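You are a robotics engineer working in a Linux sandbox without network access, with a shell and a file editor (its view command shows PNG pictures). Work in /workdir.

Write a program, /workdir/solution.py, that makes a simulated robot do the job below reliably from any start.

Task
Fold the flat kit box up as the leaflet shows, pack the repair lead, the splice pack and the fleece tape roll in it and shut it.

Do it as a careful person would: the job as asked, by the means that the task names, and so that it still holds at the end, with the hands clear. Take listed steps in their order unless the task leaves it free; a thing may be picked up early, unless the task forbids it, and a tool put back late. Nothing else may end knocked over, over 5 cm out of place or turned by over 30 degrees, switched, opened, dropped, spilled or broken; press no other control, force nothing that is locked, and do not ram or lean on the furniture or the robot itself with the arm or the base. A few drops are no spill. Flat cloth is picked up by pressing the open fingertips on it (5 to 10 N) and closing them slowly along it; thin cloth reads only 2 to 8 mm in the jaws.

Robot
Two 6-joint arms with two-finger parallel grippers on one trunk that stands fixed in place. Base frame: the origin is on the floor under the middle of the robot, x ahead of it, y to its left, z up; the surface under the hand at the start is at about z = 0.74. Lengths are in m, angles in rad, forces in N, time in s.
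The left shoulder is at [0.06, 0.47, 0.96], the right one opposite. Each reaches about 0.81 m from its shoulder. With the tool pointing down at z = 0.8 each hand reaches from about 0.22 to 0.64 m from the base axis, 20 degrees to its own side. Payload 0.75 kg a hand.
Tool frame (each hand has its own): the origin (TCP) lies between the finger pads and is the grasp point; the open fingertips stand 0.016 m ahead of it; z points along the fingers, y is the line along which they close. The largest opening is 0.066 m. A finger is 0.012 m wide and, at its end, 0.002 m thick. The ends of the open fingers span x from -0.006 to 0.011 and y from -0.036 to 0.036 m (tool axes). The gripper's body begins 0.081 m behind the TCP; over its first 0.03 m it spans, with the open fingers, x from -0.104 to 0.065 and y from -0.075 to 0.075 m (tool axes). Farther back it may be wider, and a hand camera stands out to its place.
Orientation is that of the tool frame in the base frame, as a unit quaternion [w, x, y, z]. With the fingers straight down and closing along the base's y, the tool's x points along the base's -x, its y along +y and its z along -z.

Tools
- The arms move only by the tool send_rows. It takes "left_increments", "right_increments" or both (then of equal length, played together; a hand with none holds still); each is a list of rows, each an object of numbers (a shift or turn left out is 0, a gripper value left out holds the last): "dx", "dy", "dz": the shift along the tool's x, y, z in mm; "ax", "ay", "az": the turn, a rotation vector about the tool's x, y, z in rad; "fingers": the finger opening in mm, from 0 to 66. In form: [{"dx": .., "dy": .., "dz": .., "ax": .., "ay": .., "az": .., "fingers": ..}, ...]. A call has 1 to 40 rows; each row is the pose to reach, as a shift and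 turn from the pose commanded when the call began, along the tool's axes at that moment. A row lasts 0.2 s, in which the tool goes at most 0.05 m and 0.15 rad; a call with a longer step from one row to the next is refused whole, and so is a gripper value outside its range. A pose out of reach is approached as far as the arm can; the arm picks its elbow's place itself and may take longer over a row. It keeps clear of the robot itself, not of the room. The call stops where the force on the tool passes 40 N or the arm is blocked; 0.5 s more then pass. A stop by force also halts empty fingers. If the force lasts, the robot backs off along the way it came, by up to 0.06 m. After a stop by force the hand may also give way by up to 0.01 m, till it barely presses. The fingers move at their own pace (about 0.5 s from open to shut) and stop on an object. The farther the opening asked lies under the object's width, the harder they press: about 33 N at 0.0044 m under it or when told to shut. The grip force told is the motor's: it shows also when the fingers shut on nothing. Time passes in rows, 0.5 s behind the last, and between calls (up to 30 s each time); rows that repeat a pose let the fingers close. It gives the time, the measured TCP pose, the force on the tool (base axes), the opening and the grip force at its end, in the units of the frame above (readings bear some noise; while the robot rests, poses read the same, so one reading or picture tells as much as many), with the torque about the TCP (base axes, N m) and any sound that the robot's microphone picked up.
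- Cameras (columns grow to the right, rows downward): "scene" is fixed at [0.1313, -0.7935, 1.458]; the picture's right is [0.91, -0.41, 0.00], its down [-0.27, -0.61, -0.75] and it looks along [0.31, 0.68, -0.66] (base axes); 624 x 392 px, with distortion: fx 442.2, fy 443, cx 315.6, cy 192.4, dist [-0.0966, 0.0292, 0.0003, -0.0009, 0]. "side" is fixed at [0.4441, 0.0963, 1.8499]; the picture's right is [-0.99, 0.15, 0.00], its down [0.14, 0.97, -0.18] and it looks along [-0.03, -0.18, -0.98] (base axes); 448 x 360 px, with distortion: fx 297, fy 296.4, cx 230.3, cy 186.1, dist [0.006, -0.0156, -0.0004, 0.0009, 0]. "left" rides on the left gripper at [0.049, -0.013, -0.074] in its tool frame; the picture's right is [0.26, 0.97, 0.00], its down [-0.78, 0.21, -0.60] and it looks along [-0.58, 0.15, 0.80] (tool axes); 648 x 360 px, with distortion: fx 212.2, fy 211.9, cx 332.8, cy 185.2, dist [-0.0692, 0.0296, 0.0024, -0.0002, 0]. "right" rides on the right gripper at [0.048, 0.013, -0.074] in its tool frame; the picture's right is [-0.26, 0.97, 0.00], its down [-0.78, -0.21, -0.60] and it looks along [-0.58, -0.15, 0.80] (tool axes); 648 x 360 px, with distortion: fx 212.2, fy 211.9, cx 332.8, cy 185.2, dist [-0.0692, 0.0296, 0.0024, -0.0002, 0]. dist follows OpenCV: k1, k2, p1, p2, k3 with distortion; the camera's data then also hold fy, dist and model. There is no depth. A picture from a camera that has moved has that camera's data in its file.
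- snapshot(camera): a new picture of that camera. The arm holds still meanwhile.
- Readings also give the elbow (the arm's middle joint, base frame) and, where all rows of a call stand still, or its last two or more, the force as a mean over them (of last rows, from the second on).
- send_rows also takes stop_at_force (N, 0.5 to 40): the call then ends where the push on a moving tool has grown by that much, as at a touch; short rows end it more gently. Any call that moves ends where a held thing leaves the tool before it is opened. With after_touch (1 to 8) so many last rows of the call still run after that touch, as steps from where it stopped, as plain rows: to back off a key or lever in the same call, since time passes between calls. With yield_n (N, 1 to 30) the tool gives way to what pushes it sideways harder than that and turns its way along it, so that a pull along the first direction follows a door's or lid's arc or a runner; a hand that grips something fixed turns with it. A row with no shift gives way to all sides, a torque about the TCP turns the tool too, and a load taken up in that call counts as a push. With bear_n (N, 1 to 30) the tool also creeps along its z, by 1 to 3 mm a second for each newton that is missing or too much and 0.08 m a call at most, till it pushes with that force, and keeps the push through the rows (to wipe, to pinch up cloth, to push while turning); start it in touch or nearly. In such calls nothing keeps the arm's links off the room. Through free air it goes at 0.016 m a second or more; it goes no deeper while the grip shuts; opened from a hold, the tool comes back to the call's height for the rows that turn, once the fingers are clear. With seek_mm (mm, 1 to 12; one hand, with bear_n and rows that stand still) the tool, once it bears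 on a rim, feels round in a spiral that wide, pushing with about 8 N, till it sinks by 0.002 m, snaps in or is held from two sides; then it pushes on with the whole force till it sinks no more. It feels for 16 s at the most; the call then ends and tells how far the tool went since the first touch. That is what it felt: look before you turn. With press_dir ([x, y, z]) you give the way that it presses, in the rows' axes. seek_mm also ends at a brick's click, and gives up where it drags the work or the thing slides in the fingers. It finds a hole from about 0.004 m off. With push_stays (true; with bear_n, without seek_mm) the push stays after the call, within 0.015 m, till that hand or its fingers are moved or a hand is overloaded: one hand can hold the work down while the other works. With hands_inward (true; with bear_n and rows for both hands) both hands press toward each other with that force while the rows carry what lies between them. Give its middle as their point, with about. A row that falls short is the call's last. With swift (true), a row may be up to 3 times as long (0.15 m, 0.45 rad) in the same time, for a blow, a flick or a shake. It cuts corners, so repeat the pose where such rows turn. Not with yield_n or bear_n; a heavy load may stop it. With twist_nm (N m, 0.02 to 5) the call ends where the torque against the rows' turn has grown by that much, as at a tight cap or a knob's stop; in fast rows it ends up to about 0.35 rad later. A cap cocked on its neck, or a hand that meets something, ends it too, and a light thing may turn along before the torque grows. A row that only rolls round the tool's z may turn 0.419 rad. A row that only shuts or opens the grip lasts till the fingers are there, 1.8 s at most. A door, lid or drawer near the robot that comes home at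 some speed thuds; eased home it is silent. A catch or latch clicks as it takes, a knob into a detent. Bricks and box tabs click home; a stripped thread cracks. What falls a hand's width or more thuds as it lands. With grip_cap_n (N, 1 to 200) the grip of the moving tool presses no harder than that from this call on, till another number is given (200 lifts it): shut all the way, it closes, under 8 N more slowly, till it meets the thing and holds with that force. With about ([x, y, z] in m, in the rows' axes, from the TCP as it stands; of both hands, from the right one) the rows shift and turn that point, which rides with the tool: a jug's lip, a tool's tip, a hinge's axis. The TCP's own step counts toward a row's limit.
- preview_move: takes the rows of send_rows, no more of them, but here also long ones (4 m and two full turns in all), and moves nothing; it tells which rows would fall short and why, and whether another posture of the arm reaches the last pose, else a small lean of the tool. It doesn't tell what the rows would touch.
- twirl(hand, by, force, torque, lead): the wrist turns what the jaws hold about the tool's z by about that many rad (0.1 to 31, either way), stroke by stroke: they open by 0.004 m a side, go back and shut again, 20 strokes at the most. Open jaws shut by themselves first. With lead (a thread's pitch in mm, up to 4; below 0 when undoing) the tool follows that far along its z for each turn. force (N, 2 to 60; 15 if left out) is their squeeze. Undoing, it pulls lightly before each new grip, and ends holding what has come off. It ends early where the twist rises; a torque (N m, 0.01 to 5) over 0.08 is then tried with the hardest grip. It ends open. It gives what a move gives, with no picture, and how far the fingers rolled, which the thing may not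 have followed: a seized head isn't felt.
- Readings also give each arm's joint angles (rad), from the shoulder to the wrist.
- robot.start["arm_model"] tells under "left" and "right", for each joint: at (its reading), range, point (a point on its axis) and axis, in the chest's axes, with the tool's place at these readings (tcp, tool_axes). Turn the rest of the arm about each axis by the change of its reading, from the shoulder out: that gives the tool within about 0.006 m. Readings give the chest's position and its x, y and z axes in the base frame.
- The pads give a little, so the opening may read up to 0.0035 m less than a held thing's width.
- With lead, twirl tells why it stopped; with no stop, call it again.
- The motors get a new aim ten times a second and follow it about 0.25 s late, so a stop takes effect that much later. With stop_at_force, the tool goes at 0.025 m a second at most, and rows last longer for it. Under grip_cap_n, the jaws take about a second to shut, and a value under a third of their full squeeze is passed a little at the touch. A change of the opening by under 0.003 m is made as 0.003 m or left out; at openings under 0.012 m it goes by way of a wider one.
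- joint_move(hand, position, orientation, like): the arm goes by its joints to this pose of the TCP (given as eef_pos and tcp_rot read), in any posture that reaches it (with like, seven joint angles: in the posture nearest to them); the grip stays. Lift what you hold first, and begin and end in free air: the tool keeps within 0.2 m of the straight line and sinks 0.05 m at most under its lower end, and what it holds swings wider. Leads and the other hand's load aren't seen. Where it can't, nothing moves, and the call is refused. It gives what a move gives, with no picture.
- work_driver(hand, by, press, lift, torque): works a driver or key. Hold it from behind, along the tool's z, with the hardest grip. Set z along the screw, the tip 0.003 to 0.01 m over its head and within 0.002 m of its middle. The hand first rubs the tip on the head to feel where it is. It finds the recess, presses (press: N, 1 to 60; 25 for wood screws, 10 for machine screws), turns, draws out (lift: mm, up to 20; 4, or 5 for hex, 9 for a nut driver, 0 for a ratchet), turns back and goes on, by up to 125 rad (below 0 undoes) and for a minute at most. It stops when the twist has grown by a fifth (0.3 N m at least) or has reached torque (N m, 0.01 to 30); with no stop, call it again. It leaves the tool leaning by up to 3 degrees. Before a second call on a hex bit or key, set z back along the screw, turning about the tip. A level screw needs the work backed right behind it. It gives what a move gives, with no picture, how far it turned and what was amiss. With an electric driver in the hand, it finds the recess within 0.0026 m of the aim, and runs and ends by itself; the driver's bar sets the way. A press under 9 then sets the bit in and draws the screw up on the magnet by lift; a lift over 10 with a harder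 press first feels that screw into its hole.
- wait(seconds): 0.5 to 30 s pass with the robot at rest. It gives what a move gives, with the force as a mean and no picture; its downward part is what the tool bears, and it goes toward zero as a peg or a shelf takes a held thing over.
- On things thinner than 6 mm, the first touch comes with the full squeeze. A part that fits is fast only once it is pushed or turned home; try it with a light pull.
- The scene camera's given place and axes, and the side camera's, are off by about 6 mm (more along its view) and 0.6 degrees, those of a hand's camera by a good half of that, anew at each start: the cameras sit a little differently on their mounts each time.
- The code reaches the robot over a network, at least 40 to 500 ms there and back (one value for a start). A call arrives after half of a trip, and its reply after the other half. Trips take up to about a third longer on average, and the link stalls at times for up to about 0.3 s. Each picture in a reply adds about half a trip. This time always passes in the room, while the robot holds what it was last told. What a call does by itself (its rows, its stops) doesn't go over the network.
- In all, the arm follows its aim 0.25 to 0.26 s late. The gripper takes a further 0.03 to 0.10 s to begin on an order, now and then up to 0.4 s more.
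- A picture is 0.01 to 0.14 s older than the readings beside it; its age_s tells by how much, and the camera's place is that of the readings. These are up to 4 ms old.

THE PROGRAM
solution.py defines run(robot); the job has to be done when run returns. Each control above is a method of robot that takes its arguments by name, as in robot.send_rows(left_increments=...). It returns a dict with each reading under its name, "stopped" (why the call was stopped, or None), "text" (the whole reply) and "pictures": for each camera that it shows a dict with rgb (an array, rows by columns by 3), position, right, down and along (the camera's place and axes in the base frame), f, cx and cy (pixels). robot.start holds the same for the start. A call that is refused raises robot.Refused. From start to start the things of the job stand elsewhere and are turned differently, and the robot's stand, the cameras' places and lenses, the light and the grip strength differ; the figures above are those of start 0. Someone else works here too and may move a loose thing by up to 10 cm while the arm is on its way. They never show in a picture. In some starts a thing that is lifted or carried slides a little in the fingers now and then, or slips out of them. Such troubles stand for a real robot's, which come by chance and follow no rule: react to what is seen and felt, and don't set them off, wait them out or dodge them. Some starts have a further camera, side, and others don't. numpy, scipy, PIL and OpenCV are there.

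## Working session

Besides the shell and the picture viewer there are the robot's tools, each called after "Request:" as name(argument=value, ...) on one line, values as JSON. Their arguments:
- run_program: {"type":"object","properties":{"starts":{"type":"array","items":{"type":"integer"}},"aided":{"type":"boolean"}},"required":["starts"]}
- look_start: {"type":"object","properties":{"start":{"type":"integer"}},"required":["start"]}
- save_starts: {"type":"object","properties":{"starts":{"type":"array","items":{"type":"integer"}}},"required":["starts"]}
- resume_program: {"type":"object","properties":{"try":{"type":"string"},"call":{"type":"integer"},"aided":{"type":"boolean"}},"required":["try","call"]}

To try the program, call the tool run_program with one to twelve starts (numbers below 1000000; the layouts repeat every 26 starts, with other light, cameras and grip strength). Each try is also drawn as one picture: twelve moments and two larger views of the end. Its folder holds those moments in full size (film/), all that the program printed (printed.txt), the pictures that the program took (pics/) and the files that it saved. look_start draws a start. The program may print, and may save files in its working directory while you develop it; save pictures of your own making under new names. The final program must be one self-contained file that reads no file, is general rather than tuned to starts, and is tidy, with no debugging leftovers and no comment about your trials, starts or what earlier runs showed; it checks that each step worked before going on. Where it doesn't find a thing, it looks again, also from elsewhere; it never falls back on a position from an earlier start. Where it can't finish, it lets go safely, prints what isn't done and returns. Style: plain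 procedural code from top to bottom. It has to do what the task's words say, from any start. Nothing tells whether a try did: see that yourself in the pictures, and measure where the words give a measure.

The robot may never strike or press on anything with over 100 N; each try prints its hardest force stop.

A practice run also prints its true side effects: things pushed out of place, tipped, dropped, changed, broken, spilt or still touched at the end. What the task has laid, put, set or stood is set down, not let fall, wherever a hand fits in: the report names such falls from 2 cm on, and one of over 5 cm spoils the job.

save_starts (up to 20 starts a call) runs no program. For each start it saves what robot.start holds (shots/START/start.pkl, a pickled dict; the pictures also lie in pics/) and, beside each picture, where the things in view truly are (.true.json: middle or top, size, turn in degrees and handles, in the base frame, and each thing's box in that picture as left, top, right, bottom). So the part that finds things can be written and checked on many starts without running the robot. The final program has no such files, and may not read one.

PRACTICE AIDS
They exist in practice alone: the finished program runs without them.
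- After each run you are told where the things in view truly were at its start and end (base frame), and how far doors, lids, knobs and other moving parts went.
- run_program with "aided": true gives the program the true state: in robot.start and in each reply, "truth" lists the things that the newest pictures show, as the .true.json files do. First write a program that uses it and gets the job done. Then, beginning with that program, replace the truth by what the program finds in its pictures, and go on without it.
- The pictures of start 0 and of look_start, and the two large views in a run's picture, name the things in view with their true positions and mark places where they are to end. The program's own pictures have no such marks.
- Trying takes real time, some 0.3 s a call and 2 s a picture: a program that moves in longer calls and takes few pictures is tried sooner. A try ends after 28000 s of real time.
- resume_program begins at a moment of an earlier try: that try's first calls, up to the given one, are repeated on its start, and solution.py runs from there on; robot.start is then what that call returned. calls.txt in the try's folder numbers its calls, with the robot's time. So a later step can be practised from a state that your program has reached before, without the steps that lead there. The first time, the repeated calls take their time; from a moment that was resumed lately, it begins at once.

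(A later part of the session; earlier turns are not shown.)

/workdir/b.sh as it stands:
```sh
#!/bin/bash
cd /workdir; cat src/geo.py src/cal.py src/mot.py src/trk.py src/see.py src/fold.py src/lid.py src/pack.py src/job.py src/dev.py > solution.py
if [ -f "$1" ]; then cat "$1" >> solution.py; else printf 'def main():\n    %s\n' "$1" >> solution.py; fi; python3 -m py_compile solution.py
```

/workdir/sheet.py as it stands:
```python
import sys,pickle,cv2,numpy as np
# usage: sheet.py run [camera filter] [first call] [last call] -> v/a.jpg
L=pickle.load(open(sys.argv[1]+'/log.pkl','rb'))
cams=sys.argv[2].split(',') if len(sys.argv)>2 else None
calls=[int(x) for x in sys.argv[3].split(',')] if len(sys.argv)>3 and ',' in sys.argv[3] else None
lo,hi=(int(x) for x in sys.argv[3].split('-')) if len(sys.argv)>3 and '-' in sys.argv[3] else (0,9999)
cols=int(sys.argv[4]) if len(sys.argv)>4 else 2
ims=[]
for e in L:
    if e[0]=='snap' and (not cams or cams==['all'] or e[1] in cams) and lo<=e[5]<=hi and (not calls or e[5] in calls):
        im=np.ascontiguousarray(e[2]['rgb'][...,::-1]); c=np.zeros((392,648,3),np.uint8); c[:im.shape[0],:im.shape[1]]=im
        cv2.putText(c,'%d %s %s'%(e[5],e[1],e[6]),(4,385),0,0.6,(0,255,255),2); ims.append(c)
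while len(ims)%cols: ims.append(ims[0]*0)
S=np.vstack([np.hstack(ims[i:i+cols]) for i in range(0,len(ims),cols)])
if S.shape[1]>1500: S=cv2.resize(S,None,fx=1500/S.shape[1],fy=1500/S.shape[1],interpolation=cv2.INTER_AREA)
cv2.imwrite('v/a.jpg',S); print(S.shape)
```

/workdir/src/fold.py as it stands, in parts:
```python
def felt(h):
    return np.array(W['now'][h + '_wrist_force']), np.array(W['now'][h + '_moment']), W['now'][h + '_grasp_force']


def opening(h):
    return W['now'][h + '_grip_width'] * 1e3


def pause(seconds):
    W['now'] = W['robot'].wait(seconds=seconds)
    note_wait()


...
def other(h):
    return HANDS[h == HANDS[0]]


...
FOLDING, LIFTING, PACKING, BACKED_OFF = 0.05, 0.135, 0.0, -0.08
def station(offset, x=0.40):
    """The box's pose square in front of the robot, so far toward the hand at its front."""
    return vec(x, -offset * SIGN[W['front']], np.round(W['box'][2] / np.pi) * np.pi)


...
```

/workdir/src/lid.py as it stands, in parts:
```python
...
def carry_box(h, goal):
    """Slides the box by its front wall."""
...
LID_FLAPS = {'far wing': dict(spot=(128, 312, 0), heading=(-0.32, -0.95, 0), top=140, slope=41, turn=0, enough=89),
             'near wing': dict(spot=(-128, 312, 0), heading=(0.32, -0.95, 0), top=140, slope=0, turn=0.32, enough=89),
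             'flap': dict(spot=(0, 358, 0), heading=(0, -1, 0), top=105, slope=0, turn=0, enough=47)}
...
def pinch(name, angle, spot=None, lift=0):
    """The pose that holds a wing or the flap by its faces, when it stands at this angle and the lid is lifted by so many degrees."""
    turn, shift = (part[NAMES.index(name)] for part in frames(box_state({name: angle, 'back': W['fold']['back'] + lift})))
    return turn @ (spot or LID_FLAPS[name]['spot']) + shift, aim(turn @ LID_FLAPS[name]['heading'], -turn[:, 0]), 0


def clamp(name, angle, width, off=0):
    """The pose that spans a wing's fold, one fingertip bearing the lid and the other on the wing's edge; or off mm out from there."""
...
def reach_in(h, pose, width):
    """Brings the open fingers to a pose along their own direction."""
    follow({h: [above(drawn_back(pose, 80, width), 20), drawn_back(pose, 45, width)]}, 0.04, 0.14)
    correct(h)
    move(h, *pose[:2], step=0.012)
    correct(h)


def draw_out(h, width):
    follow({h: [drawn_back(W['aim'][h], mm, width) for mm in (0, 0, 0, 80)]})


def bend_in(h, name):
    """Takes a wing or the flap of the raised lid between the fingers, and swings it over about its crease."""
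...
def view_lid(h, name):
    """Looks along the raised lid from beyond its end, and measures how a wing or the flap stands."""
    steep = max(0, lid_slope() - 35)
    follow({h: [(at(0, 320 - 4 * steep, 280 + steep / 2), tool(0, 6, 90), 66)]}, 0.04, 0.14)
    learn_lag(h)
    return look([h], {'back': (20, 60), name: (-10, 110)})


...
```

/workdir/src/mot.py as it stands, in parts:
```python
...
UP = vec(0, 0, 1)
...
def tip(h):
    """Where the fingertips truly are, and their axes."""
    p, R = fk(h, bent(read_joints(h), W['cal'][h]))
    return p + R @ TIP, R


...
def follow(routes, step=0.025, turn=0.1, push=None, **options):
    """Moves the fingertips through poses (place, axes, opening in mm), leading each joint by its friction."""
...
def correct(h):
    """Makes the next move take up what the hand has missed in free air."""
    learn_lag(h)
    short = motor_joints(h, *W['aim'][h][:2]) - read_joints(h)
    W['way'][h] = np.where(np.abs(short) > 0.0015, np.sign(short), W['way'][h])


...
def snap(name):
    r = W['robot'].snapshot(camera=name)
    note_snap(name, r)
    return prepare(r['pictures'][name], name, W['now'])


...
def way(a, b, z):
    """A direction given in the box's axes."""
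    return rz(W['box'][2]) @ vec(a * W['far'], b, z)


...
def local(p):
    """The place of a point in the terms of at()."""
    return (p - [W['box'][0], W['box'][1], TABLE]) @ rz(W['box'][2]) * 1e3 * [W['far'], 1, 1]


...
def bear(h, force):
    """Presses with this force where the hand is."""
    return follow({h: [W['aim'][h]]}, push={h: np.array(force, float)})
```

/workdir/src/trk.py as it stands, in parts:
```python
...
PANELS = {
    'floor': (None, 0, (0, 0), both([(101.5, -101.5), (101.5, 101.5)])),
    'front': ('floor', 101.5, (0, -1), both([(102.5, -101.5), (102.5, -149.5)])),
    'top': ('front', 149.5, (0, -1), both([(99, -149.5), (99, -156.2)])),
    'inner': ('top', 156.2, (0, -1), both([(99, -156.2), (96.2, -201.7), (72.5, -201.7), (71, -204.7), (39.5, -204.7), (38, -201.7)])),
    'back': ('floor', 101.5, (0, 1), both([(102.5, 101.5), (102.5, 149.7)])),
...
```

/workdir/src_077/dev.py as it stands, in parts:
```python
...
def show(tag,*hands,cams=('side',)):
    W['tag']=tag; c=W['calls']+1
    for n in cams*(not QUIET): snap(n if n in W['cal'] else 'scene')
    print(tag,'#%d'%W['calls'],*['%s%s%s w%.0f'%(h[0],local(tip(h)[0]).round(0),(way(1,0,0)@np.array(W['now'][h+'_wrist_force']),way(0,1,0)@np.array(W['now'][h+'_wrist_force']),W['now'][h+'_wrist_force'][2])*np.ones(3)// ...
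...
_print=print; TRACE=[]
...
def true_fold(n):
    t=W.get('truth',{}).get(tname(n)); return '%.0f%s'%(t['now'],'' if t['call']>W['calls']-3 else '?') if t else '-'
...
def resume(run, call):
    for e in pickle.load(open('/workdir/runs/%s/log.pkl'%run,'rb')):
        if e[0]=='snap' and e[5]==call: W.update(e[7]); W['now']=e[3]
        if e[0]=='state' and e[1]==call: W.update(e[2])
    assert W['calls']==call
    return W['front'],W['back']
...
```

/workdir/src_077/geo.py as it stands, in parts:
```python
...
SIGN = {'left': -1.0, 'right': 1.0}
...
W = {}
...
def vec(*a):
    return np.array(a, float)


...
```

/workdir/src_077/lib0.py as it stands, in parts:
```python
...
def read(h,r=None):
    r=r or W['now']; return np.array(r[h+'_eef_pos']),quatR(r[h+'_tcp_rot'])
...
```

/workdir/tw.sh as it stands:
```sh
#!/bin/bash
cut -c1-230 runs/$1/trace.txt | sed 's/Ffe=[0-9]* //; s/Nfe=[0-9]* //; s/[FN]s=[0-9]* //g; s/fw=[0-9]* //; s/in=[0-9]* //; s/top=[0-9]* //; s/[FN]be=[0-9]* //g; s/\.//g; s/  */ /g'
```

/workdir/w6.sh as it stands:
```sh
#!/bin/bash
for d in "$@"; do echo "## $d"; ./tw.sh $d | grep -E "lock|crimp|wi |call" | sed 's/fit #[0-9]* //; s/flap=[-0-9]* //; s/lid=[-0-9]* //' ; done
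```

Request:
resume_program(try="090_start2", call=421, aided=true)

```text
start 2: the program ran to its end; ended at 888 s after 49 calls; force stops 0; side effects: kit box front is still touched; kit box inner is still touched; picture: runs/095_start2/film.png
truly, at the start (base frame, m): flat kit box middle [0.433, 0.074, 0.741], turned 149.0 degrees; repair lead middle [0.427, 0.407, 0.75], turned -69.0 degrees; flat kit box inside top [0.432, 0.072, 0.743], turned 149.0 degrees; splice pack middle [0.662, 0.346, 0.751], turned 88.0 degrees; fleece tape roll middle [0.498, -0.409, 0.749], turned -33.0 degrees; flat kit box back wall middle [0.368, -0.034, 0.741], turned to -0.0 degrees (shut 90.0, open 0.0); flat kit box lid middle [0.305, -0.137, 0.741], turned to 0.0 degrees (shut 90.0, open 0.0); flat kit box left back ear middle [0.475, -0.098, 0.741], turned to 0.0 degrees (shut 90.0, open 0.0); flat kit box right back ear middle [0.261, 0.031, 0.741], turned to 0.0 degrees (shut 90.0, open 0.0); flat kit box left lid wing middle [0.403, -0.2, 0.741], turned to 0.0 degrees (shut 90.0, open 0.0); flat kit box right lid wing middle [0.204, -0.08, 0.741], turned to 0.0 degrees (shut 90.0, open 0.0); flat kit box lid flap middle [0.245, -0.236, 0.741], turned to 0.0 degrees (shut 90.0, open 0.0); flat kit box left side middle [0.54, 0.009, 0.741], turned to 0.0 degrees (shut 90.0, open 0.0); flat kit box right side middle [0.325, 0.139, 0.741], turned to 0.0 degrees (shut 90.0, open 0.0); flat kit box right front ear middle [0.391, 0.248, 0.741], turned to -0.0 degrees (shut 90.0, open 0.0); flat kit box front wall middle [0.498, 0.181, 0.741], turned to -0.0 degrees (shut 90.0, open 0.0)
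truly, at the end (base frame, m): flat kit box middle [0.393, 0.001, 0.742], turned -163.0 degrees; repair lead middle [0.427, 0.407, 0.75], turned -69.0 degrees; flat kit box inside top [0.394, -0.001, 0.743], turned -163.0 degrees; splice pack middle [0.569, 0.377, 0.751], turned 87.0 degrees; fleece tape roll middle [0.498, -0.409, 0.749], turned -33.0 degrees; flat kit box inner wall middle [0.365, 0.092, 0.767], turned to 98.0 degrees (shut 90.0, open 0.0); flat kit box front wall middle [0.363, 0.098, 0.766], turned to 89.6 degrees (shut 90.0, open 0.0); flat kit box wall top middle [0.364, 0.095, 0.79], turned to 82.5 degrees (shut 90.0, open 0.0); flat kit box left front ear middle [0.433, 0.116, 0.766], turned to 89.6 degrees (shut 90.0, open 0.0); flat kit box right front ear middle [0.295, 0.073, 0.765], turned to 89.6 degrees (shut 90.0, open 0.0); flat kit box left side middle [0.49, 0.031, 0.766], turned to 90.5 degrees (shut 90.0, open 0.0); flat kit box right side middle [0.297, -0.03, 0.766], turned to 90.5 degrees (shut 90.0, open 0.0); flat kit box lid flap middle [0.49, -0.307, 0.88], turned to -1.4 degrees (shut 90.0, open 0.0); flat kit box left back ear middle [0.493, -0.068, 0.765], turned to 94.9 degrees (shut 90.0, open 0.0); flat kit box right back ear middle [0.352, -0.114, 0.765], turned to 92.3 degrees (shut 90.0, open 0.0); flat kit box back wall middle [0.43, -0.115, 0.755], turned to 33.9 degrees (shut 90.0, open 0.0)
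truly, parts that move: flat kit box back wall turns from 90 (shut) to 0 (open) degrees: -0 at the start, -0.2 to 37.1 on the way, 33.9 at the end; flat kit box lid turns from 90 (shut) to 0 (open) degrees: 0 at the start, -2.9 to 14.1 on the way, -2.1 at the end; flat kit box left back ear turns from 90 (shut) to 0 (open) degrees: 0 at the start, -72.6 to 159.9 on the way, 94.9 at the end; flat kit box right back ear turns from 90 (shut) to 0 (open) degrees: 0 at the start, -23.2 to 155.5 on the way, 92.3 at the end; flat kit box left lid wing turns from 90 (shut) to 0 (open) degrees: 0 at the start, -0.9 to 155.9 on the way, 92.5 at the end; flat kit box right lid wing turns from 90 (shut) to 0 (open) degrees: 0 at the start, 0 to 156.7 on the way, 93.5 at the end; flat kit box lid flap turns from 90 (shut) to 0 (open) degrees: 0 at the start, -6.8 to 1.8 on the way, -1.4 at the end; flat kit box left side turns from 90 (shut) to 0 (open) degrees: 0 at the start, 0 to 159.1 on the way, 90.5 at the end
```

Request:
resume_program(try="090_start20", call=391, aided=true)

```text
start 20: the program ran to its end; ended at 749 s after 51 calls; force stops 0; side effects: kit box front is still touched; kit box inner is still touched; picture: runs/096_start20/film.png
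truly, at the start (base frame, m): flat kit box middle [0.457, -0.03, 0.741], turned 15.0 degrees; repair lead middle [0.386, 0.474, 0.75], turned 90.0 degrees; flat kit box inside top [0.457, -0.028, 0.743], turned 15.0 degrees; splice pack middle [0.588, 0.538, 0.751], turned 83.0 degrees; fleece tape roll middle [0.549, -0.311, 0.749], turned 19.0 degrees; flat kit box left front ear middle [0.368, -0.185, 0.741], turned to -0.0 degrees (shut 90.0, open 0.0); flat kit box left side middle [0.335, -0.062, 0.741], turned to 0.0 degrees (shut 90.0, open 0.0); flat kit box front wall middle [0.489, -0.151, 0.741], turned to -0.0 degrees (shut 90.0, open 0.0); flat kit box wall top middle [0.496, -0.178, 0.741], turned to -0.0 degrees (shut 90.0, open 0.0); flat kit box inner wall middle [0.503, -0.204, 0.741], turned to 0.0 degrees (shut 90.0, open 0.0); flat kit box left back ear middle [0.304, 0.06, 0.741], turned to 0.0 degrees (shut 90.0, open 0.0); flat kit box right front ear middle [0.611, -0.121, 0.741], turned to -0.0 degrees (shut 90.0, open 0.0); flat kit box back wall middle [0.425, 0.092, 0.741], turned to -0.0 degrees (shut 90.0, open 0.0); flat kit box right side middle [0.579, 0.002, 0.741], turned to 0.0 degrees (shut 90.0, open 0.0); flat kit box lid middle [0.394, 0.209, 0.741], turned to -0.0 degrees (shut 90.0, open 0.0); flat kit box lid flap middle [0.365, 0.321, 0.741], turned to 0.0 degrees (shut 90.0, open 0.0)
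truly, at the end (base frame, m): flat kit box middle [0.397, 0.0, 0.743], turned -19.0 degrees; repair lead middle [0.386, 0.474, 0.75], turned 90.0 degrees; flat kit box inside top [0.397, 0.001, 0.744], turned -19.0 degrees; splice pack middle [0.588, 0.538, 0.751], turned 83.0 degrees; fleece tape roll middle [0.559, -0.379, 0.749], turned 0.0 degrees; flat kit box front wall middle [0.364, -0.096, 0.768], turned to 89.5 degrees (shut 90.0, open 0.0); flat kit box inner wall middle [0.366, -0.09, 0.769], turned to 96.3 degrees (shut 90.0, open 0.0); flat kit box wall top middle [0.365, -0.093, 0.792], turned to 84.2 degrees (shut 90.0, open 0.0); flat kit box right side middle [0.493, -0.033, 0.767], turned to 89.6 degrees (shut 90.0, open 0.0); flat kit box left side middle [0.301, 0.032, 0.767], turned to 90.9 degrees (shut 90.0, open 0.0); flat kit box lid flap middle [0.501, 0.306, 0.878], turned to -1.3 degrees (shut 90.0, open 0.0); flat kit box right back ear middle [0.499, 0.068, 0.766], turned to 92.8 degrees (shut 90.0, open 0.0); flat kit box left back ear middle [0.358, 0.116, 0.766], turned to 91.9 degrees (shut 90.0, open 0.0); flat kit box back wall middle [0.436, 0.115, 0.755], turned to 33.9 degrees (shut 90.0, open 0.0); flat kit box lid middle [0.469, 0.212, 0.819], turned to -2.1 degrees (shut 90.0, open 0.0); flat kit box left lid wing middle [0.376, 0.236, 0.836], turned to 93.5 degrees (shut 90.0, open 0.0)
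truly, parts that move: flat kit box left front ear turns from 90 (shut) to 0 (open) degrees: -0 at the start, -27.9 to 142.7 on the way, 89.6 at the end; flat kit box left side turns from 90 (shut) to 0 (open) degrees: 0 at the start, 0 to 146.5 on the way, 90.9 at the end; flat kit box front wall turns from 90 (shut) to 0 (open) degrees: -0 at the start, -0.1 to 90.6 on the way, 89.5 at the end; flat kit box wall top turns from 90 (shut) to 0 (open) degrees: -0 at the start, -0 to 98.2 on the way, 84.2 at the end; flat kit box inner wall turns from 90 (shut) to 0 (open) degrees: 0 at the start, 0 to 109.4 on the way, 96.3 at the end; flat kit box left back ear turns from 90 (shut) to 0 (open) degrees: 0 at the start, -27.9 to 155 on the way, 91.9 at the end; flat kit box right front ear turns from 90 (shut) to 0 (open) degrees: -0 at the start, -33.7 to 143.1 on the way, 89.6 at the end; flat kit box back wall turns from 90 (shut) to 0 (open) degrees: -0 at the start, -0.9 to 37 on the way, 33.9 at the end
```

```bash
cd /workdir && ./w6.sh $(ls runs | grep -E '^09[3-6]_')
```

```text
## 093_start10
q057 401 2 02 d-2 1 02 ba 35/36 fawi 82/80
 lock [-14 -06 05] #410 w550 g3 F15
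 lock [-32 01 -03] #413 w570 g3 F15
crimp [ 36 38 -01] #416 l[ 63 259 137][6 1 5] w20 r[ -5 -100 9][ 4 5 10] w8 Flw=142 bw=40 |397 1 741 3 t0
q059 394 1 28 d-2 1 -02 ba 37/38 fawi 87/84
 lock [-18 -2 38] #426 w550 g4 F9
 lock [-06 -1 04] #429 w629 g10 F12
crimp [ 02 43 -26] #432 l[ 59 253 142][ 3 -1 3] w20 r[ -2 -99 9][ 0 1 10] w8 Flw=157 bw=42 |400 0 742 1 t0
q057 399 -0 08 d-1 -0 -02 ba 35/36 fawi 96/94
q065 401 -0 -183 d-3 -0 -03 ba 34/35 newi 1/0?
q064 403 1 -183 d-1 1 -03 ba 33/34 newi 82/138?
 lock [-1 08 -01] #458 w601 g6 F12
crimp [-19 -09 15] #461 l[-64 262 129][-13 -5 2] w20 r[ -1 -100 9][ 0 0 10] w8 Flw=94 Nlw=134 |410 -3 742 -22 t0
q066 410 -2 -220 d-1 1 -00 ba 35/36 newi 83/82
 lock [-14 18 -14] #471 w612 g7 F4
crimp [-27 35 -26] #474 l[-65 261 131][-14 -3 4] w20 r[ -2 -100 9][ 2 1 11] w9 Flw=94 Nlw=147 |414 -4 741 -24 t0
q066 412 -3 -235 d-2 1 05 ba 36/37 newi 90/88
## 094_start4
q079 400 -2 1798 d-4 -2 -02 ba 36/35 fawi 81/1?
 lock [ 05 -1 01] #447 w475 g0 F10
 lock [-02 03 -0 ] #450 w594 g11 F14
crimp [ 0 25 -37] #455 r[ 59 260 131][4 1 2] w20 l[ -2 -99 9][5 5 7] w8 Flw=155 bw=38 |402 -1 741 179 t0
q081 399 -1 1789 d-3 0 -01 ba 36/35 fawi 88/155?
 lock [-15 -04 -06] #465 w541 g4 F8
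 lock [-17 02 -09] #468 w558 g4 F9
crimp [08 23 09] #471 r[ 60 260 136][-4 1 4] w20 l[ -4 -97 9][-3 -4 5] w9 Flw=151 |398 -1 741 177 t0
q082 394 -3 1773 d-5 -2 -07 ba 38/37 fawi 90/151?
q075 398 -1 1976 d-5 -2 -04 ba 37/36 newi -1/0?
q076 399 1 1979 d-5 -1 -01 ba 37/35 newi 86/138?
 lock [22 05 0 ] #497 w601 g12 F4
crimp [ 08 06 -11] #500 r[-62 259 132][-12 -3 3] w20 l[ -2 -98 9][ 0 0 11] w8 Flw=88 Nlw=156 bw=39 |403 2 741 -162 t0
q075 399 2 1981 d-5 -0 01 ba 37/36 newi 95/156?
## 095_start2
q076 398 -4 1793 d5 -2 03 ba 34/36 fawi 81/1?
 lock [-37 -12 15] #430 w610 g10 F12
crimp [ 0 38 -47] #435 r[ 63 265 125][ 5 -1 -1] w20 l[ 0 -101 12][ 8 11 9] w8 Flw=156 |393 -1 742 180 t0
q077 399 -0 1793 d6 -0 03 ba 34/35 fawi 93/156?
q078 398 -1 1975 d4 -3 -05 ba 34/35 newi 1/0?
q076 400 -1 1973 d6 -2 -07 ba 33/34 newi 84/137?
 lock [ 11 -01 24] #461 w631 g10 F14
crimp [13 19 03] #464 r[-61 265 127][-9 -5 3] w20 l[ -2 -100 11][-1 -1 11] w8 Flw=92 Nlw=157 |393 1 742 -163 t0
q076 397 1 1974 d4 -0 -06 ba 32/34 newi 94/157?
## 096_start20
q077 397 0 01 d3 -1 01 ba 33/34 fawi 82/1?
 lock [-15 -16 28] #400 w608 g10 F13
crimp [ 04 18 -12] #405 l[ 63 264 126][ 4 -1 2] w18 r[ 2 -99 10][-6 -4 10] w8 Flw=157 |393 0 741 1 t0
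q076 397 0 06 d4 0 -04 ba 35/36 fawi 96/157?
q080 399 -2 -185 d4 -1 -05 ba 34/34 newi 1/0?
q079 400 -2 -186 d4 -1 -06 ba 33/33 newi 81/137?
 lock [17 03 26] #431 w628 g9 F6
crimp [ 15 16 -04] #436 l[-61 265 126][-14 -6 3] w19 r[ 1 -98 10][ 2 1 12] w8 Flw=94 Nlw=158 |396 -1 741 -19 t0
q080 400 -2 -190 d4 -1 00 ba 33/34 newi 93/158?
```

```bash
cd /workdir && cat > src/t9.py <<'E'
def crimp(h, name):
    start = W['fold'][name]
    reach_in(h, clamp(name, start, 66, 26), 66)
    for off in (0, -7, -14):
        for ahead in (8, 0):
            follow({h: [clamp(name, start, 66, off + ahead)] * 2}, step=0.006)
            correct(h)
        follow({h: [clamp(name, start, 48, off)] * 4}, grip_cap_n=12)
        show('c_lock g%.0f' % felt(h)[2], h, cams=(h,))
        if opening(h) > 55:
            break
    follow({h: [clamp(name, angle, 19, off) for angle in np.linspace(start, 156, 16)]}, step=0.004, turn=0.06)
    show('c_turn g%.0f' % felt(h)[2], h, cams=(h,))
    follow({h: [clamp(name, 156, 19, off)] * 4}, grip_cap_n=200)
    show('c_sq g%.0f' % felt(h)[2], h, cams=(h,))
    pause(10)
    show('c_wait g%.0f' % felt(h)[2], h, cams=(h,))
    W['fold'][name] = 93
    follow({h: [clamp(name, angle, 176 - angle, off) for angle in np.linspace(156, 110, 6)] + [clamp(name, 110, 66, 22)]}, step=0.008)
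    show('c_rel', h, cams=(h,))
    draw_out(h, 66)
    show('c_out', h, cams=(h,))

def main():
    for run,call in (('090_start10',401),('090_start4',438),('090_start2',421),('090_start1',400),('090_start20',391),('090_start8',404)):
        L=[e for e in pickle.load(open('/workdir/runs/%s/log.pkl'%run,'rb')) if e[0]=='snap' and e[5]==call]
        if abs(L[0][3]['clock']-W['now']['clock'])<0.6 and np.abs(np.array(L[0][3]['left_eef_pos'])-W['now']['left_eef_pos']).max()<0.001: break
    holder, h = resume(run, call)
    crimp(h, 'far wing')
    view_lid(h, 'far wing')
    show('end', h)
E
./b.sh src/t9.py
```

```text
(no output)
```

Request:
resume_program(try="090_start4", call=438, aided=true)

```text
start 4: the program ran to its end; ended at 748 s after 22 calls; force stops 0; side effects: kit box front is still touched; kit box inner is still touched; picture: runs/097_start4/film.png
truly, at the start (base frame, m): flat kit box middle [0.429, 0.088, 0.741], turned 178.0 degrees; repair lead middle [0.377, 0.385, 0.75], turned 107.0 degrees; flat kit box inside top [0.429, 0.086, 0.743], turned 178.0 degrees; splice pack middle [0.652, 0.447, 0.751], turned -143.0 degrees; fleece tape roll middle [0.464, -0.412, 0.749], turned -22.0 degrees; flat kit box right back ear middle [0.3, -0.033, 0.741], turned to 0.0 degrees (shut 90.0, open 0.0); flat kit box back wall middle [0.425, -0.038, 0.741], turned to -0.0 degrees (shut 90.0, open 0.0); flat kit box right lid wing middle [0.305, -0.158, 0.741], turned to 0.0 degrees (shut 90.0, open 0.0); flat kit box lid middle [0.421, -0.158, 0.741], turned to 0.0 degrees (shut 90.0, open 0.0); flat kit box right side middle [0.303, 0.092, 0.741], turned to 0.0 degrees (shut 90.0, open 0.0); flat kit box inner wall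 middle [0.435, 0.268, 0.741], turned to 0.0 degrees (shut 90.0, open 0.0); flat kit box wall top middle [0.434, 0.241, 0.741], turned to -0.0 degrees (shut 90.0, open 0.0); flat kit box left back ear middle [0.551, -0.041, 0.741], turned to 0.0 degrees (shut 90.0, open 0.0); flat kit box left lid wing middle [0.537, -0.165, 0.741], turned to 0.0 degrees (shut 90.0, open 0.0); flat kit box front wall middle [0.433, 0.214, 0.741], turned to -0.0 degrees (shut 90.0, open 0.0); flat kit box lid flap middle [0.418, -0.274, 0.741], turned to 0.0 degrees (shut 90.0, open 0.0)
truly, at the end (base frame, m): flat kit box middle [0.396, 0.0, 0.741], turned 177.0 degrees; repair lead middle [0.385, 0.381, 0.75], turned 0.0 degrees; flat kit box inside top [0.396, -0.001, 0.743], turned 177.0 degrees; splice pack middle [0.588, 0.441, 0.751], turned -179.0 degrees; fleece tape roll middle [0.464, -0.412, 0.749], turned -22.0 degrees; flat kit box front wall middle [0.402, 0.102, 0.766], turned to 89.6 degrees (shut 90.0, open 0.0); flat kit box inner wall middle [0.402, 0.095, 0.767], turned to 98.0 degrees (shut 90.0, open 0.0); flat kit box wall top middle [0.402, 0.099, 0.79], turned to 82.5 degrees (shut 90.0, open 0.0); flat kit box left side middle [0.497, -0.005, 0.766], turned to 91.5 degrees (shut 90.0, open 0.0); flat kit box right side middle [0.295, 0.006, 0.766], turned to 90.6 degrees (shut 90.0, open 0.0); flat kit box lid flap middle [0.379, -0.314, 0.891], turned to -1.3 degrees (shut 90.0, open 0.0); flat kit box left back ear middle [0.465, -0.1, 0.765], turned to 94.6 degrees (shut 90.0, open 0.0); flat kit box right back ear middle [0.317, -0.092, 0.765], turned to 93.5 degrees (shut 90.0, open 0.0); flat kit box back wall middle [0.39, -0.121, 0.756], turned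 to 36.1 degrees (shut 90.0, open 0.0); flat kit box left lid wing middle [0.484, -0.216, 0.843], turned to 84.5 degrees (shut 90.0, open 0.0); flat kit box lid middle [0.384, -0.219, 0.825], turned to -1.1 degrees (shut 90.0, open 0.0)
truly, parts that move: flat kit box right back ear turns from 90 (shut) to 0 (open) degrees: 0 at the start, 0 to 93.6 on the way, 93.5 at the end; flat kit box back wall turns from 90 (shut) to 0 (open) degrees: -0 at the start, -0 to 36.9 on the way, 36.1 at the end; flat kit box right lid wing turns from 90 (shut) to 0 (open) degrees: 0 at the start, 0 to 0 on the way, 0 at the end; flat kit box lid turns from 90 (shut) to 0 (open) degrees: 0 at the start, -2 to 0 on the way, -1.1 at the end; flat kit box right side turns from 90 (shut) to 0 (open) degrees: 0 at the start, 0 to 90.6 on the way, 90.6 at the end; flat kit box inner wall turns from 90 (shut) to 0 (open) degrees: 0 at the start, 0 to 98.1 on the way, 98 at the end; flat kit box wall top turns from 90 (shut) to 0 (open) degrees: -0 at the start, -0 to 82.5 on the way, 82.5 at the end; flat kit box left back ear turns from 90 (shut) to 0 (open) degrees: 0 at the start, 0 to 94.7 on the way, 94.6 at the end
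```

```bash
cd /workdir && ./tw.sh 097_start4; python3 sheet.py runs/097_start4 right 430-490 3
```

```text
c_lock g10 #444 r[ 77 257 135][ 4 -1 -2] w60 Flw=90 bw=37 flap=-1 lid=-2 |402 0 742 180 t0
c_turn g2 #449 r[ 65 266 127][5 1 5] w20 Flw=136 flap=-1 lid=-1 |397 0 741 177 t0
c_sq g2 #451 r[ 65 267 127][3 2 5] w20 Flw=136 flap=-1 lid=-1 |397 0 741 177 t0
c_wait g2 #453 r[ 64 268 125][0 2 4] w20 Flw=136 flap=-1 lid=-1 |397 0 741 177 t0
c_rel #455 r[ 81 268 121][-16 -2 3] w66 Flw=84 bw=36 flap=-1 lid=-1 |396 0 741 177 t0
c_out #457 r[102 336 149][-17 -3 2] w66 Flw=84 bw=36 flap=-1 lid=-1 |396 0 741 177 t0
fit #459 q080 393 1 1768 d-3 1 -02 ba 38/36 fawi 85/84
end #460 r[ 23 319 283][12 -8 5] w66 Flw=84 bw=36 flap=-1 lid=-1 |396 0 741 177 t0
(907, 1500, 3)
```

View /workdir/v/a.jpg

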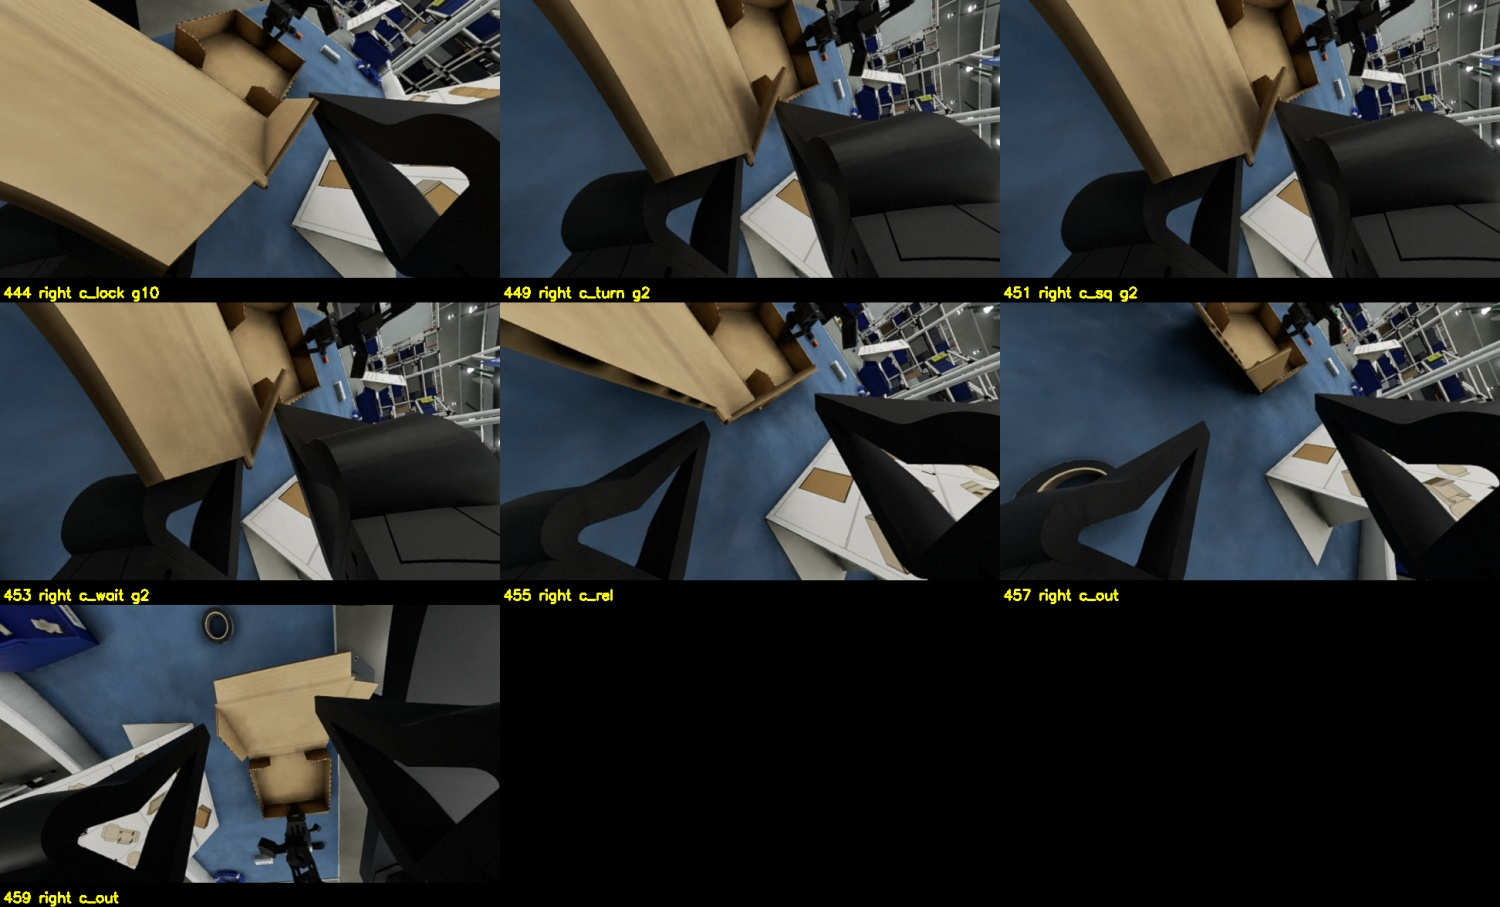

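```bash
cd /workdir && cat > an_c.py <<'E'
import sys
exec(''.join(open('/workdir/src/%s.py'%n).read() for n in 'geo cal mot trk see fold lid pack job dev'.split()))
L=pickle.load(open('runs/%s/log.pkl'%sys.argv[1],'rb')); lo,hi=map(int,sys.argv[2].split('-'))
for e in L:
    if e[0]=='snap' and e[5]<=max(lo,0) or e[0]=='snap' and 'box' not in W: W.update(e[7])
for e in L:
    if e[0]=='move' and lo<=e[4]<=hi:
        W['now']=e[2]; h=W['back']; p,R=tip(h)
        y=R[:,1]; lidn=way(0,-np.sin(np.radians(35)),np.cos(np.radians(35))); y=y*np.sign(y@lidn)
        _print(e[4],'t%.1f'%e[2]['clock'],local(p).round(0),'psi %.0f'%np.degrees(np.arcsin(abs(y@way(1,0,0)))),'w%.1f g%.0f'%(opening(h),felt(h)[2]),(e[2]['stopped'] or '')[:60])
E
python3 an_c.py 097_start4 442-451; echo; python3 an_c.py 095_start2 428-435; echo;  python3 an_c.py 095_start2 460-464; echo; python3 an_c.py 094_start4 446-471; echo;  python3 an_c.py 093_start10 457-474
```

```text
442 t713.6 [ 81. 258. 135.] psi 43 w66.0 g0 
443 t715.0 [ 77. 257. 135.] psi 41 w59.7 g10 
445 t720.0 [ 69. 260. 136.] psi 13 w20.5 g3 stopped in row 12 (right hand): the held thing left the tool
446 t721.2 [ 69. 260. 136.] psi 13 w19.8 g3 stopped in row 1 (right hand): the held thing left the tool;
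447 t722.4 [ 69. 260. 136.] psi 13 w19.8 g2 
448 t724.5 [ 65. 266. 127.] psi 10 w19.5 g2 
450 t726.1 [ 65. 267. 127.] psi 10 w19.5 g2 

428 t769.9 [ 78. 264. 128.] psi 44 w65.9 g0 
429 t771.2 [ 75. 260. 137.] psi 43 w65.9 g0 
430 t772.9 [ 71. 259. 140.] psi 41 w61.0 g10 
431 t777.6 [ 57. 266. 128.] psi 10 w19.9 g3 stopped in row 17 (right hand): the held thing left the tool
432 t778.6 [ 57. 266. 128.] psi 10 w19.9 g3 
433 t780.0 [ 57. 269. 125.] psi 10 w19.8 g3 
434 t781.7 [ 57. 270. 125.] psi 10 w19.8 g3 

460 t857.9 [-76. 259. 136.] psi 41 w65.9 g0 
461 t859.5 [-77. 258. 138.] psi 39 w63.1 g10 
462 t863.7 [-61. 265. 127.] psi 9 w19.8 g5 
463 t865.4 [-60. 266. 127.] psi 9 w19.8 g4 

446 t718.1 [ 79. 257. 136.] psi 43 w66.0 g0 
447 t719.5 [ 80. 257. 138.] psi 42 w47.5 g0 
448 t720.6 [ 80. 257. 138.] psi 42 w65.3 g0 
449 t721.8 [ 75. 255. 142.] psi 43 w65.3 g0 
450 t723.3 [ 76. 255. 143.] psi 42 w59.4 g11 
451 t728.0 [ 57. 261. 133.] psi 10 w19.5 g2 stopped in row 17 (right hand): the held thing left the tool
452 t728.9 [ 57. 261. 133.] psi 10 w19.5 g3 
453 t730.1 [ 58. 262. 131.] psi 10 w19.5 g3 
454 t731.5 [ 58. 262. 131.] psi 10 w19.5 g3 
457 t745.5 [ 80. 267. 123.] psi 25 w66.0 g0 
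458 t747.5 [103. 336. 153.] psi 25 w66.0 g0 
459 t751.6 [ -1. 322. 286.] psi 89 w66.0 g0 
461 t757.3 [ 96. 312. 137.] psi 39 w66.0 g0 
462 t758.8 [ 84. 270. 119.] psi 38 w66.0 g0 
463 t760.2 [ 75. 260. 127.] psi 39 w66.0 g0 
464 t761.5 [ 72. 256. 137.] psi 39 w66.0 g0 
465 t762.9 [ 70. 257. 138.] psi 38 w54.1 g4 
466 t764.0 [ 72. 256. 140.] psi 38 w65.7 g0 
467 t765.2 [ 69. 253. 144.] psi 39 w65.7 g0 
468 t766.8 [ 67. 254. 143.] psi 38 w55.8 g4 
469 t771.7 [ 54. 261. 136.] psi 10 w19.8 g2 
470 t773.1 [ 54. 262. 136.] psi 11 w19.5 g2 

457 t781.8 [-76. 259. 138.] psi 42 w66.0 g1 
458 t783.2 [-79. 260. 136.] psi 41 w60.1 g6 
459 t789.4 [-62. 264. 129.] psi 10 w19.8 g3 
460 t790.9 [-62. 264. 129.] psi 10 w19.8 g2 
463 t804.5 [-81. 267. 124.] psi 26 w65.8 g0 
464 t806.5 [-104.  336.  152.] psi 26 w65.8 g0 
465 t809.9 [  3. 326. 285.] psi 90 w65.8 g0 
467 t814.1 [-78. 308. 143.] psi 43 w65.8 g0 
468 t815.5 [-67. 268. 123.] psi 43 w65.8 g0 
469 t816.9 [-63. 260. 133.] psi 42 w65.8 g0 
470 t818.1 [-54. 256. 142.] psi 43 w65.8 g0 
471 t819.5 [-55. 259. 141.] psi 42 w61.2 g7 
472 t827.0 [-40. 266. 132.] psi 12 w19.6 g2 
473 t828.4 [-39. 266. 131.] psi 12 w19.6 g3 
```

```bash
cd /workdir && cat > src/t10.py <<'E'
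V = {}
def clamp(name, angle, width, off=0):
    t = np.radians(angle)
    span = vec(-40.3 * np.cos(t) - 1.5 * np.sin(t) - 39, 40.3 * np.sin(t) - 1.5 * np.cos(t) + 1.5)
    tilt = max(np.arctan2(-span[0], span[1]) - V['e'] / np.linalg.norm(span), V['min'])
    across, inward = vec(-np.sin(tilt), np.cos(tilt)), vec(np.cos(tilt), np.sin(tilt))
    inset, height = vec(V['inset'], V['h']) + across * (span @ across) / 2 - inward * 6 - off * vec(0.5, 0.85)
    middle = pinch(name, 0, ((97 - inset) * PANELS[name][2][0], 305, height))[0]
    return middle, pinch(name, -np.degrees(tilt))[1], (width if width > 0 else max(span @ across + 3 + width, V['end']))

def trial(h, name, **v):
    V.update(dict(inset=42, e=7, min=0.17, cap=12, margin=-99, top=135, end=32, h=10), **v)
    holder = other(h)
    carry_box(holder, station(PACKING) + [0, 0, SIGN[h] * LID_FLAPS[name]['turn']])
    bear(holder, -UP * 8)
    view_lid(h, name)
    yaw = W['truth']['flat kit box']['yaw']
    start = W['fold'][name]
    reach_in(h, clamp(name, start, 66, 26), 66)
    for ahead in (8, 0):
        follow({h: [clamp(name, start, 66, ahead)] * 2}, step=0.006)
        correct(h)
    follow({h: [clamp(name, start, 48)] * 4}, grip_cap_n=V['cap'])
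    lock = 'w%.0f g%.0f' % (opening(h), felt(h)[2])
    follow({h: [clamp(name, angle, V['margin']) for angle in np.linspace(start, V['top'], 12)] + [clamp(name, V['top'], V['end'])] * 2}, step=0.004, turn=0.06)
    snap(h)
    _print(name[0], v, 'from %.0f' % start, lock, '-> w%.0f g%.0f' % (opening(h), felt(h)[2]), true_fold(name), 'yaw %.0f' % ((W['truth']['flat kit box']['yaw'] - yaw + 180) % 360 - 180))
    follow({h: [clamp(name, angle, 176 - angle) for angle in np.linspace(V['top'], 110, 4)] + [clamp(name, 110, 66, 22)]}, step=0.008)
    draw_out(h, 66)

def find():
    for run,call in (('090_start10',401),('090_start4',438),('090_start2',421),('090_start1',400),('090_start20',391),('090_start8',404)):
        L=[e for e in pickle.load(open('/workdir/runs/%s/log.pkl'%run,'rb')) if e[0]=='snap' and e[5]==call]
        if abs(L[0][3]['clock']-W['now']['clock'])<0.6 and np.abs(np.array(L[0][3]['left_eef_pos'])-W['now']['left_eef_pos']).max()<0.001: break
    return resume(run, call)
E
cat src/t10.py > src/t11.py; cat >> src/t11.py <<'E'
def main():
    holder, h = find()
    for inset in (39, 42, 45):
        for v in (dict(), dict(margin=-7), dict(margin=-7, min=0.04), dict(margin=-7, e=12, min=0.04), dict(cap=7, e=12, min=0.04)):
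            trial(h, 'far wing', inset=inset, **v)
E
./b.sh src/t11.py
```

```text
(no output)
```

Request:
resume_program(try="090_start4", call=438, aided=true)

```text
start 4: the program ran to its end; ended at 1126 s after 215 calls; force stops 0; side effects: kit box front is still touched; kit box inner is still touched; picture: runs/098_start4/film.png
truly, at the start (base frame, m): flat kit box middle [0.429, 0.088, 0.741], turned 178.0 degrees; repair lead middle [0.377, 0.385, 0.75], turned 107.0 degrees; flat kit box inside top [0.429, 0.086, 0.743], turned 178.0 degrees; splice pack middle [0.652, 0.447, 0.751], turned -143.0 degrees; fleece tape roll middle [0.464, -0.412, 0.749], turned -22.0 degrees; flat kit box right back ear middle [0.3, -0.033, 0.741], turned to 0.0 degrees (shut 90.0, open 0.0); flat kit box back wall middle [0.425, -0.038, 0.741], turned to -0.0 degrees (shut 90.0, open 0.0); flat kit box right lid wing middle [0.305, -0.158, 0.741], turned to 0.0 degrees (shut 90.0, open 0.0); flat kit box lid middle [0.421, -0.158, 0.741], turned to 0.0 degrees (shut 90.0, open 0.0); flat kit box right side middle [0.303, 0.092, 0.741], turned to 0.0 degrees (shut 90.0, open 0.0); flat kit box inner wall middle [0.435, 0.268, 0.741], turned to 0.0 degrees (shut 90.0, open 0.0); flat kit box wall top middle [0.434, 0.241, 0.741], turned to -0.0 degrees (shut 90.0, open 0.0); flat kit box left back ear middle [0.551, -0.041, 0.741], turned to 0.0 degrees (shut 90.0, open 0.0); flat kit box left lid wing middle [0.537, -0.165, 0.741], turned to 0.0 degrees (shut 90.0, open 0.0); flat kit box front wall middle [0.433, 0.214, 0.741], turned to -0.0 degrees (shut 90.0, open 0.0); flat kit box lid flap middle [0.418, -0.274, 0.741], turned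 to 0.0 degrees (shut 90.0, open 0.0)
truly, at the end (base frame, m): flat kit box middle [0.401, 0.001, 0.741], turned 179.0 degrees; repair lead middle [0.385, 0.381, 0.75], turned 0.0 degrees; flat kit box inside top [0.401, -0.001, 0.743], turned 179.0 degrees; splice pack middle [0.588, 0.441, 0.751], turned -179.0 degrees; fleece tape roll middle [0.464, -0.412, 0.749], turned -22.0 degrees; flat kit box front wall middle [0.403, 0.103, 0.766], turned to 89.8 degrees (shut 90.0, open 0.0); flat kit box inner wall middle [0.403, 0.096, 0.767], turned to 97.7 degrees (shut 90.0, open 0.0); flat kit box wall top middle [0.403, 0.099, 0.79], turned to 82.9 degrees (shut 90.0, open 0.0); flat kit box lid flap middle [0.394, -0.316, 0.888], turned to -0.9 degrees (shut 90.0, open 0.0); flat kit box left side middle [0.502, -0.001, 0.766], turned to 91.2 degrees (shut 90.0, open 0.0); flat kit box right side middle [0.299, 0.003, 0.766], turned to 90.1 degrees (shut 90.0, open 0.0); flat kit box left lid wing middle [0.497, -0.214, 0.841], turned to 78.7 degrees (shut 90.0, open 0.0); flat kit box lid middle [0.396, -0.22, 0.823], turned to -1.7 degrees (shut 90.0, open 0.0); flat kit box left back ear middle [0.473, -0.097, 0.765], turned to 94.3 degrees (shut 90.0, open 0.0); flat kit box right back ear middle [0.324, -0.094, 0.765], turned to 93.2 degrees (shut 90.0, open 0.0); flat kit box back wall middle [0.398, -0.12, 0.756], turned to 35.7 degrees (shut 90.0, open 0.0)
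truly, parts that move: flat kit box right back ear turns from 90 (shut) to 0 (open) degrees: 0 at the start, 0 to 93.6 on the way, 93.2 at the end; flat kit box back wall turns from 90 (shut) to 0 (open) degrees: -0 at the start, -0 to 39.9 on the way, 35.7 at the end; flat kit box right lid wing turns from 90 (shut) to 0 (open) degrees: 0 at the start, 0 to 0.2 on the way, 0.1 at the end; flat kit box lid turns from 90 (shut) to 0 (open) degrees: 0 at the start, -3 to 0 on the way, -1.7 at the end; flat kit box right side turns from 90 (shut) to 0 (open) degrees: 0 at the start, 0 to 90.6 on the way, 90.1 at the end; flat kit box inner wall turns from 90 (shut) to 0 (open) degrees: 0 at the start, 0 to 98.1 on the way, 97.7 at the end; flat kit box wall top turns from 90 (shut) to 0 (open) degrees: -0 at the start, -0 to 82.9 on the way, 82.9 at the end; flat kit box left back ear turns from 90 (shut) to 0 (open) degrees: 0 at the start, 0 to 94.7 on the way, 94.3 at the end
f {'inset': 39} from 81 w61 g12 -> w33 g3 135 yaw 0
f {'inset': 39, 'margin': -7} from 83 w58 g11 -> w33 g2 133 yaw 0
f {'inset': 39, 'margin': -7, 'min': 0.04} from 84 w58 g11 -> w33 g2 134 yaw 0
f {'inset': 39, 'margin': -7, 'e': 12, 'min': 0.04} from 84 w58 g11 -> w33 g2 131 yaw 0
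f {'inset': 39, 'cap': 7, 'e': 12, 'min': 0.04} from 84 w59 g4 -> w36 g6 124 yaw 0
f {'inset': 42} from 85 w59 g10 -> w32 g2 136 yaw 0
f {'inset': 42, 'margin': -7} from 83 w55 g8 -> w31 g1 132 yaw -2
f {'inset': 42, 'margin': -7, 'min': 0.04} from 85 w61 g11 -> w33 g3 134 yaw 0
f {'inset': 42, 'margin': -7, 'e': 12, 'min': 0.04} from 85 w56 g12 -> w33 g2 131 yaw -1
f {'inset': 42, 'cap': 7, 'e': 12, 'min': 0.04} from 80 w52 g4 -> w31 g0 103 yaw -5
f {'inset': 45} from 88 w58 g10 -> w33 g4 133 yaw 0
f {'inset': 45, 'margin': -7} from 85 w60 g11 -> w32 g1 136 yaw 0
f {'inset': 45, 'margin': -7, 'min': 0.04} from 85 w48 g0 -> w31 g0 118 yaw -4
f {'inset': 45, 'margin': -7, 'e': 12, 'min': 0.04} from 87 w57 g10 -> w33 g2 132 yaw -1
f {'inset': 45, 'cap': 7, 'e': 12, 'min': 0.04} from 87 w60 g6 -> w31 g0 85 yaw 0
```

```bash
cd /workdir && python3 - <<'E'
s=open('src/t10.py').read()
s=s.replace("def clamp(name, angle, width, off=0):","def clamp(name, angle, width, off=(0, 0)):").replace("- off * vec(0.5, 0.85)","- off")
s=s.replace("""    reach_in(h, clamp(name, start, 66, 26), 66)
    for ahead in (8, 0):""","""    reach_in(h, clamp(name, start, 66, (16, 26)), 66)
    for ahead in ((16, 0), (0, 0)):""").replace("clamp(name, 110, 66, 22)","clamp(name, 110, 66, (11, 23))").replace("h=10)","h=14)")
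open('src/t10.py','w').write(s)
E
cat src/t10.py > src/t11.py; cat >> src/t11.py <<'E'
def main():
    holder, h = find()
    for inset in (36, 39, 42, 45):
        for v in (dict(min=0.04), dict(margin=-7, min=0.04), dict(min=0.04, e=11)):
            trial(h, 'far wing', inset=inset, **v)
    carry_box(holder, station(PACKING) + [0, 0, SIGN[h] * LID_FLAPS['near wing']['turn']])
    bear(holder, -UP * 8)
    view_lid(h, 'near wing')
    bend_in(h, 'near wing')
    for inset in (36, 39, 42, 45):
        for v in (dict(min=0.04), dict(margin=-7, min=0.04), dict(min=0.04, e=11)):
            trial(h, 'near wing', inset=inset, **v)
E
./b.sh src/t11.py
```

```text
(no output)
```

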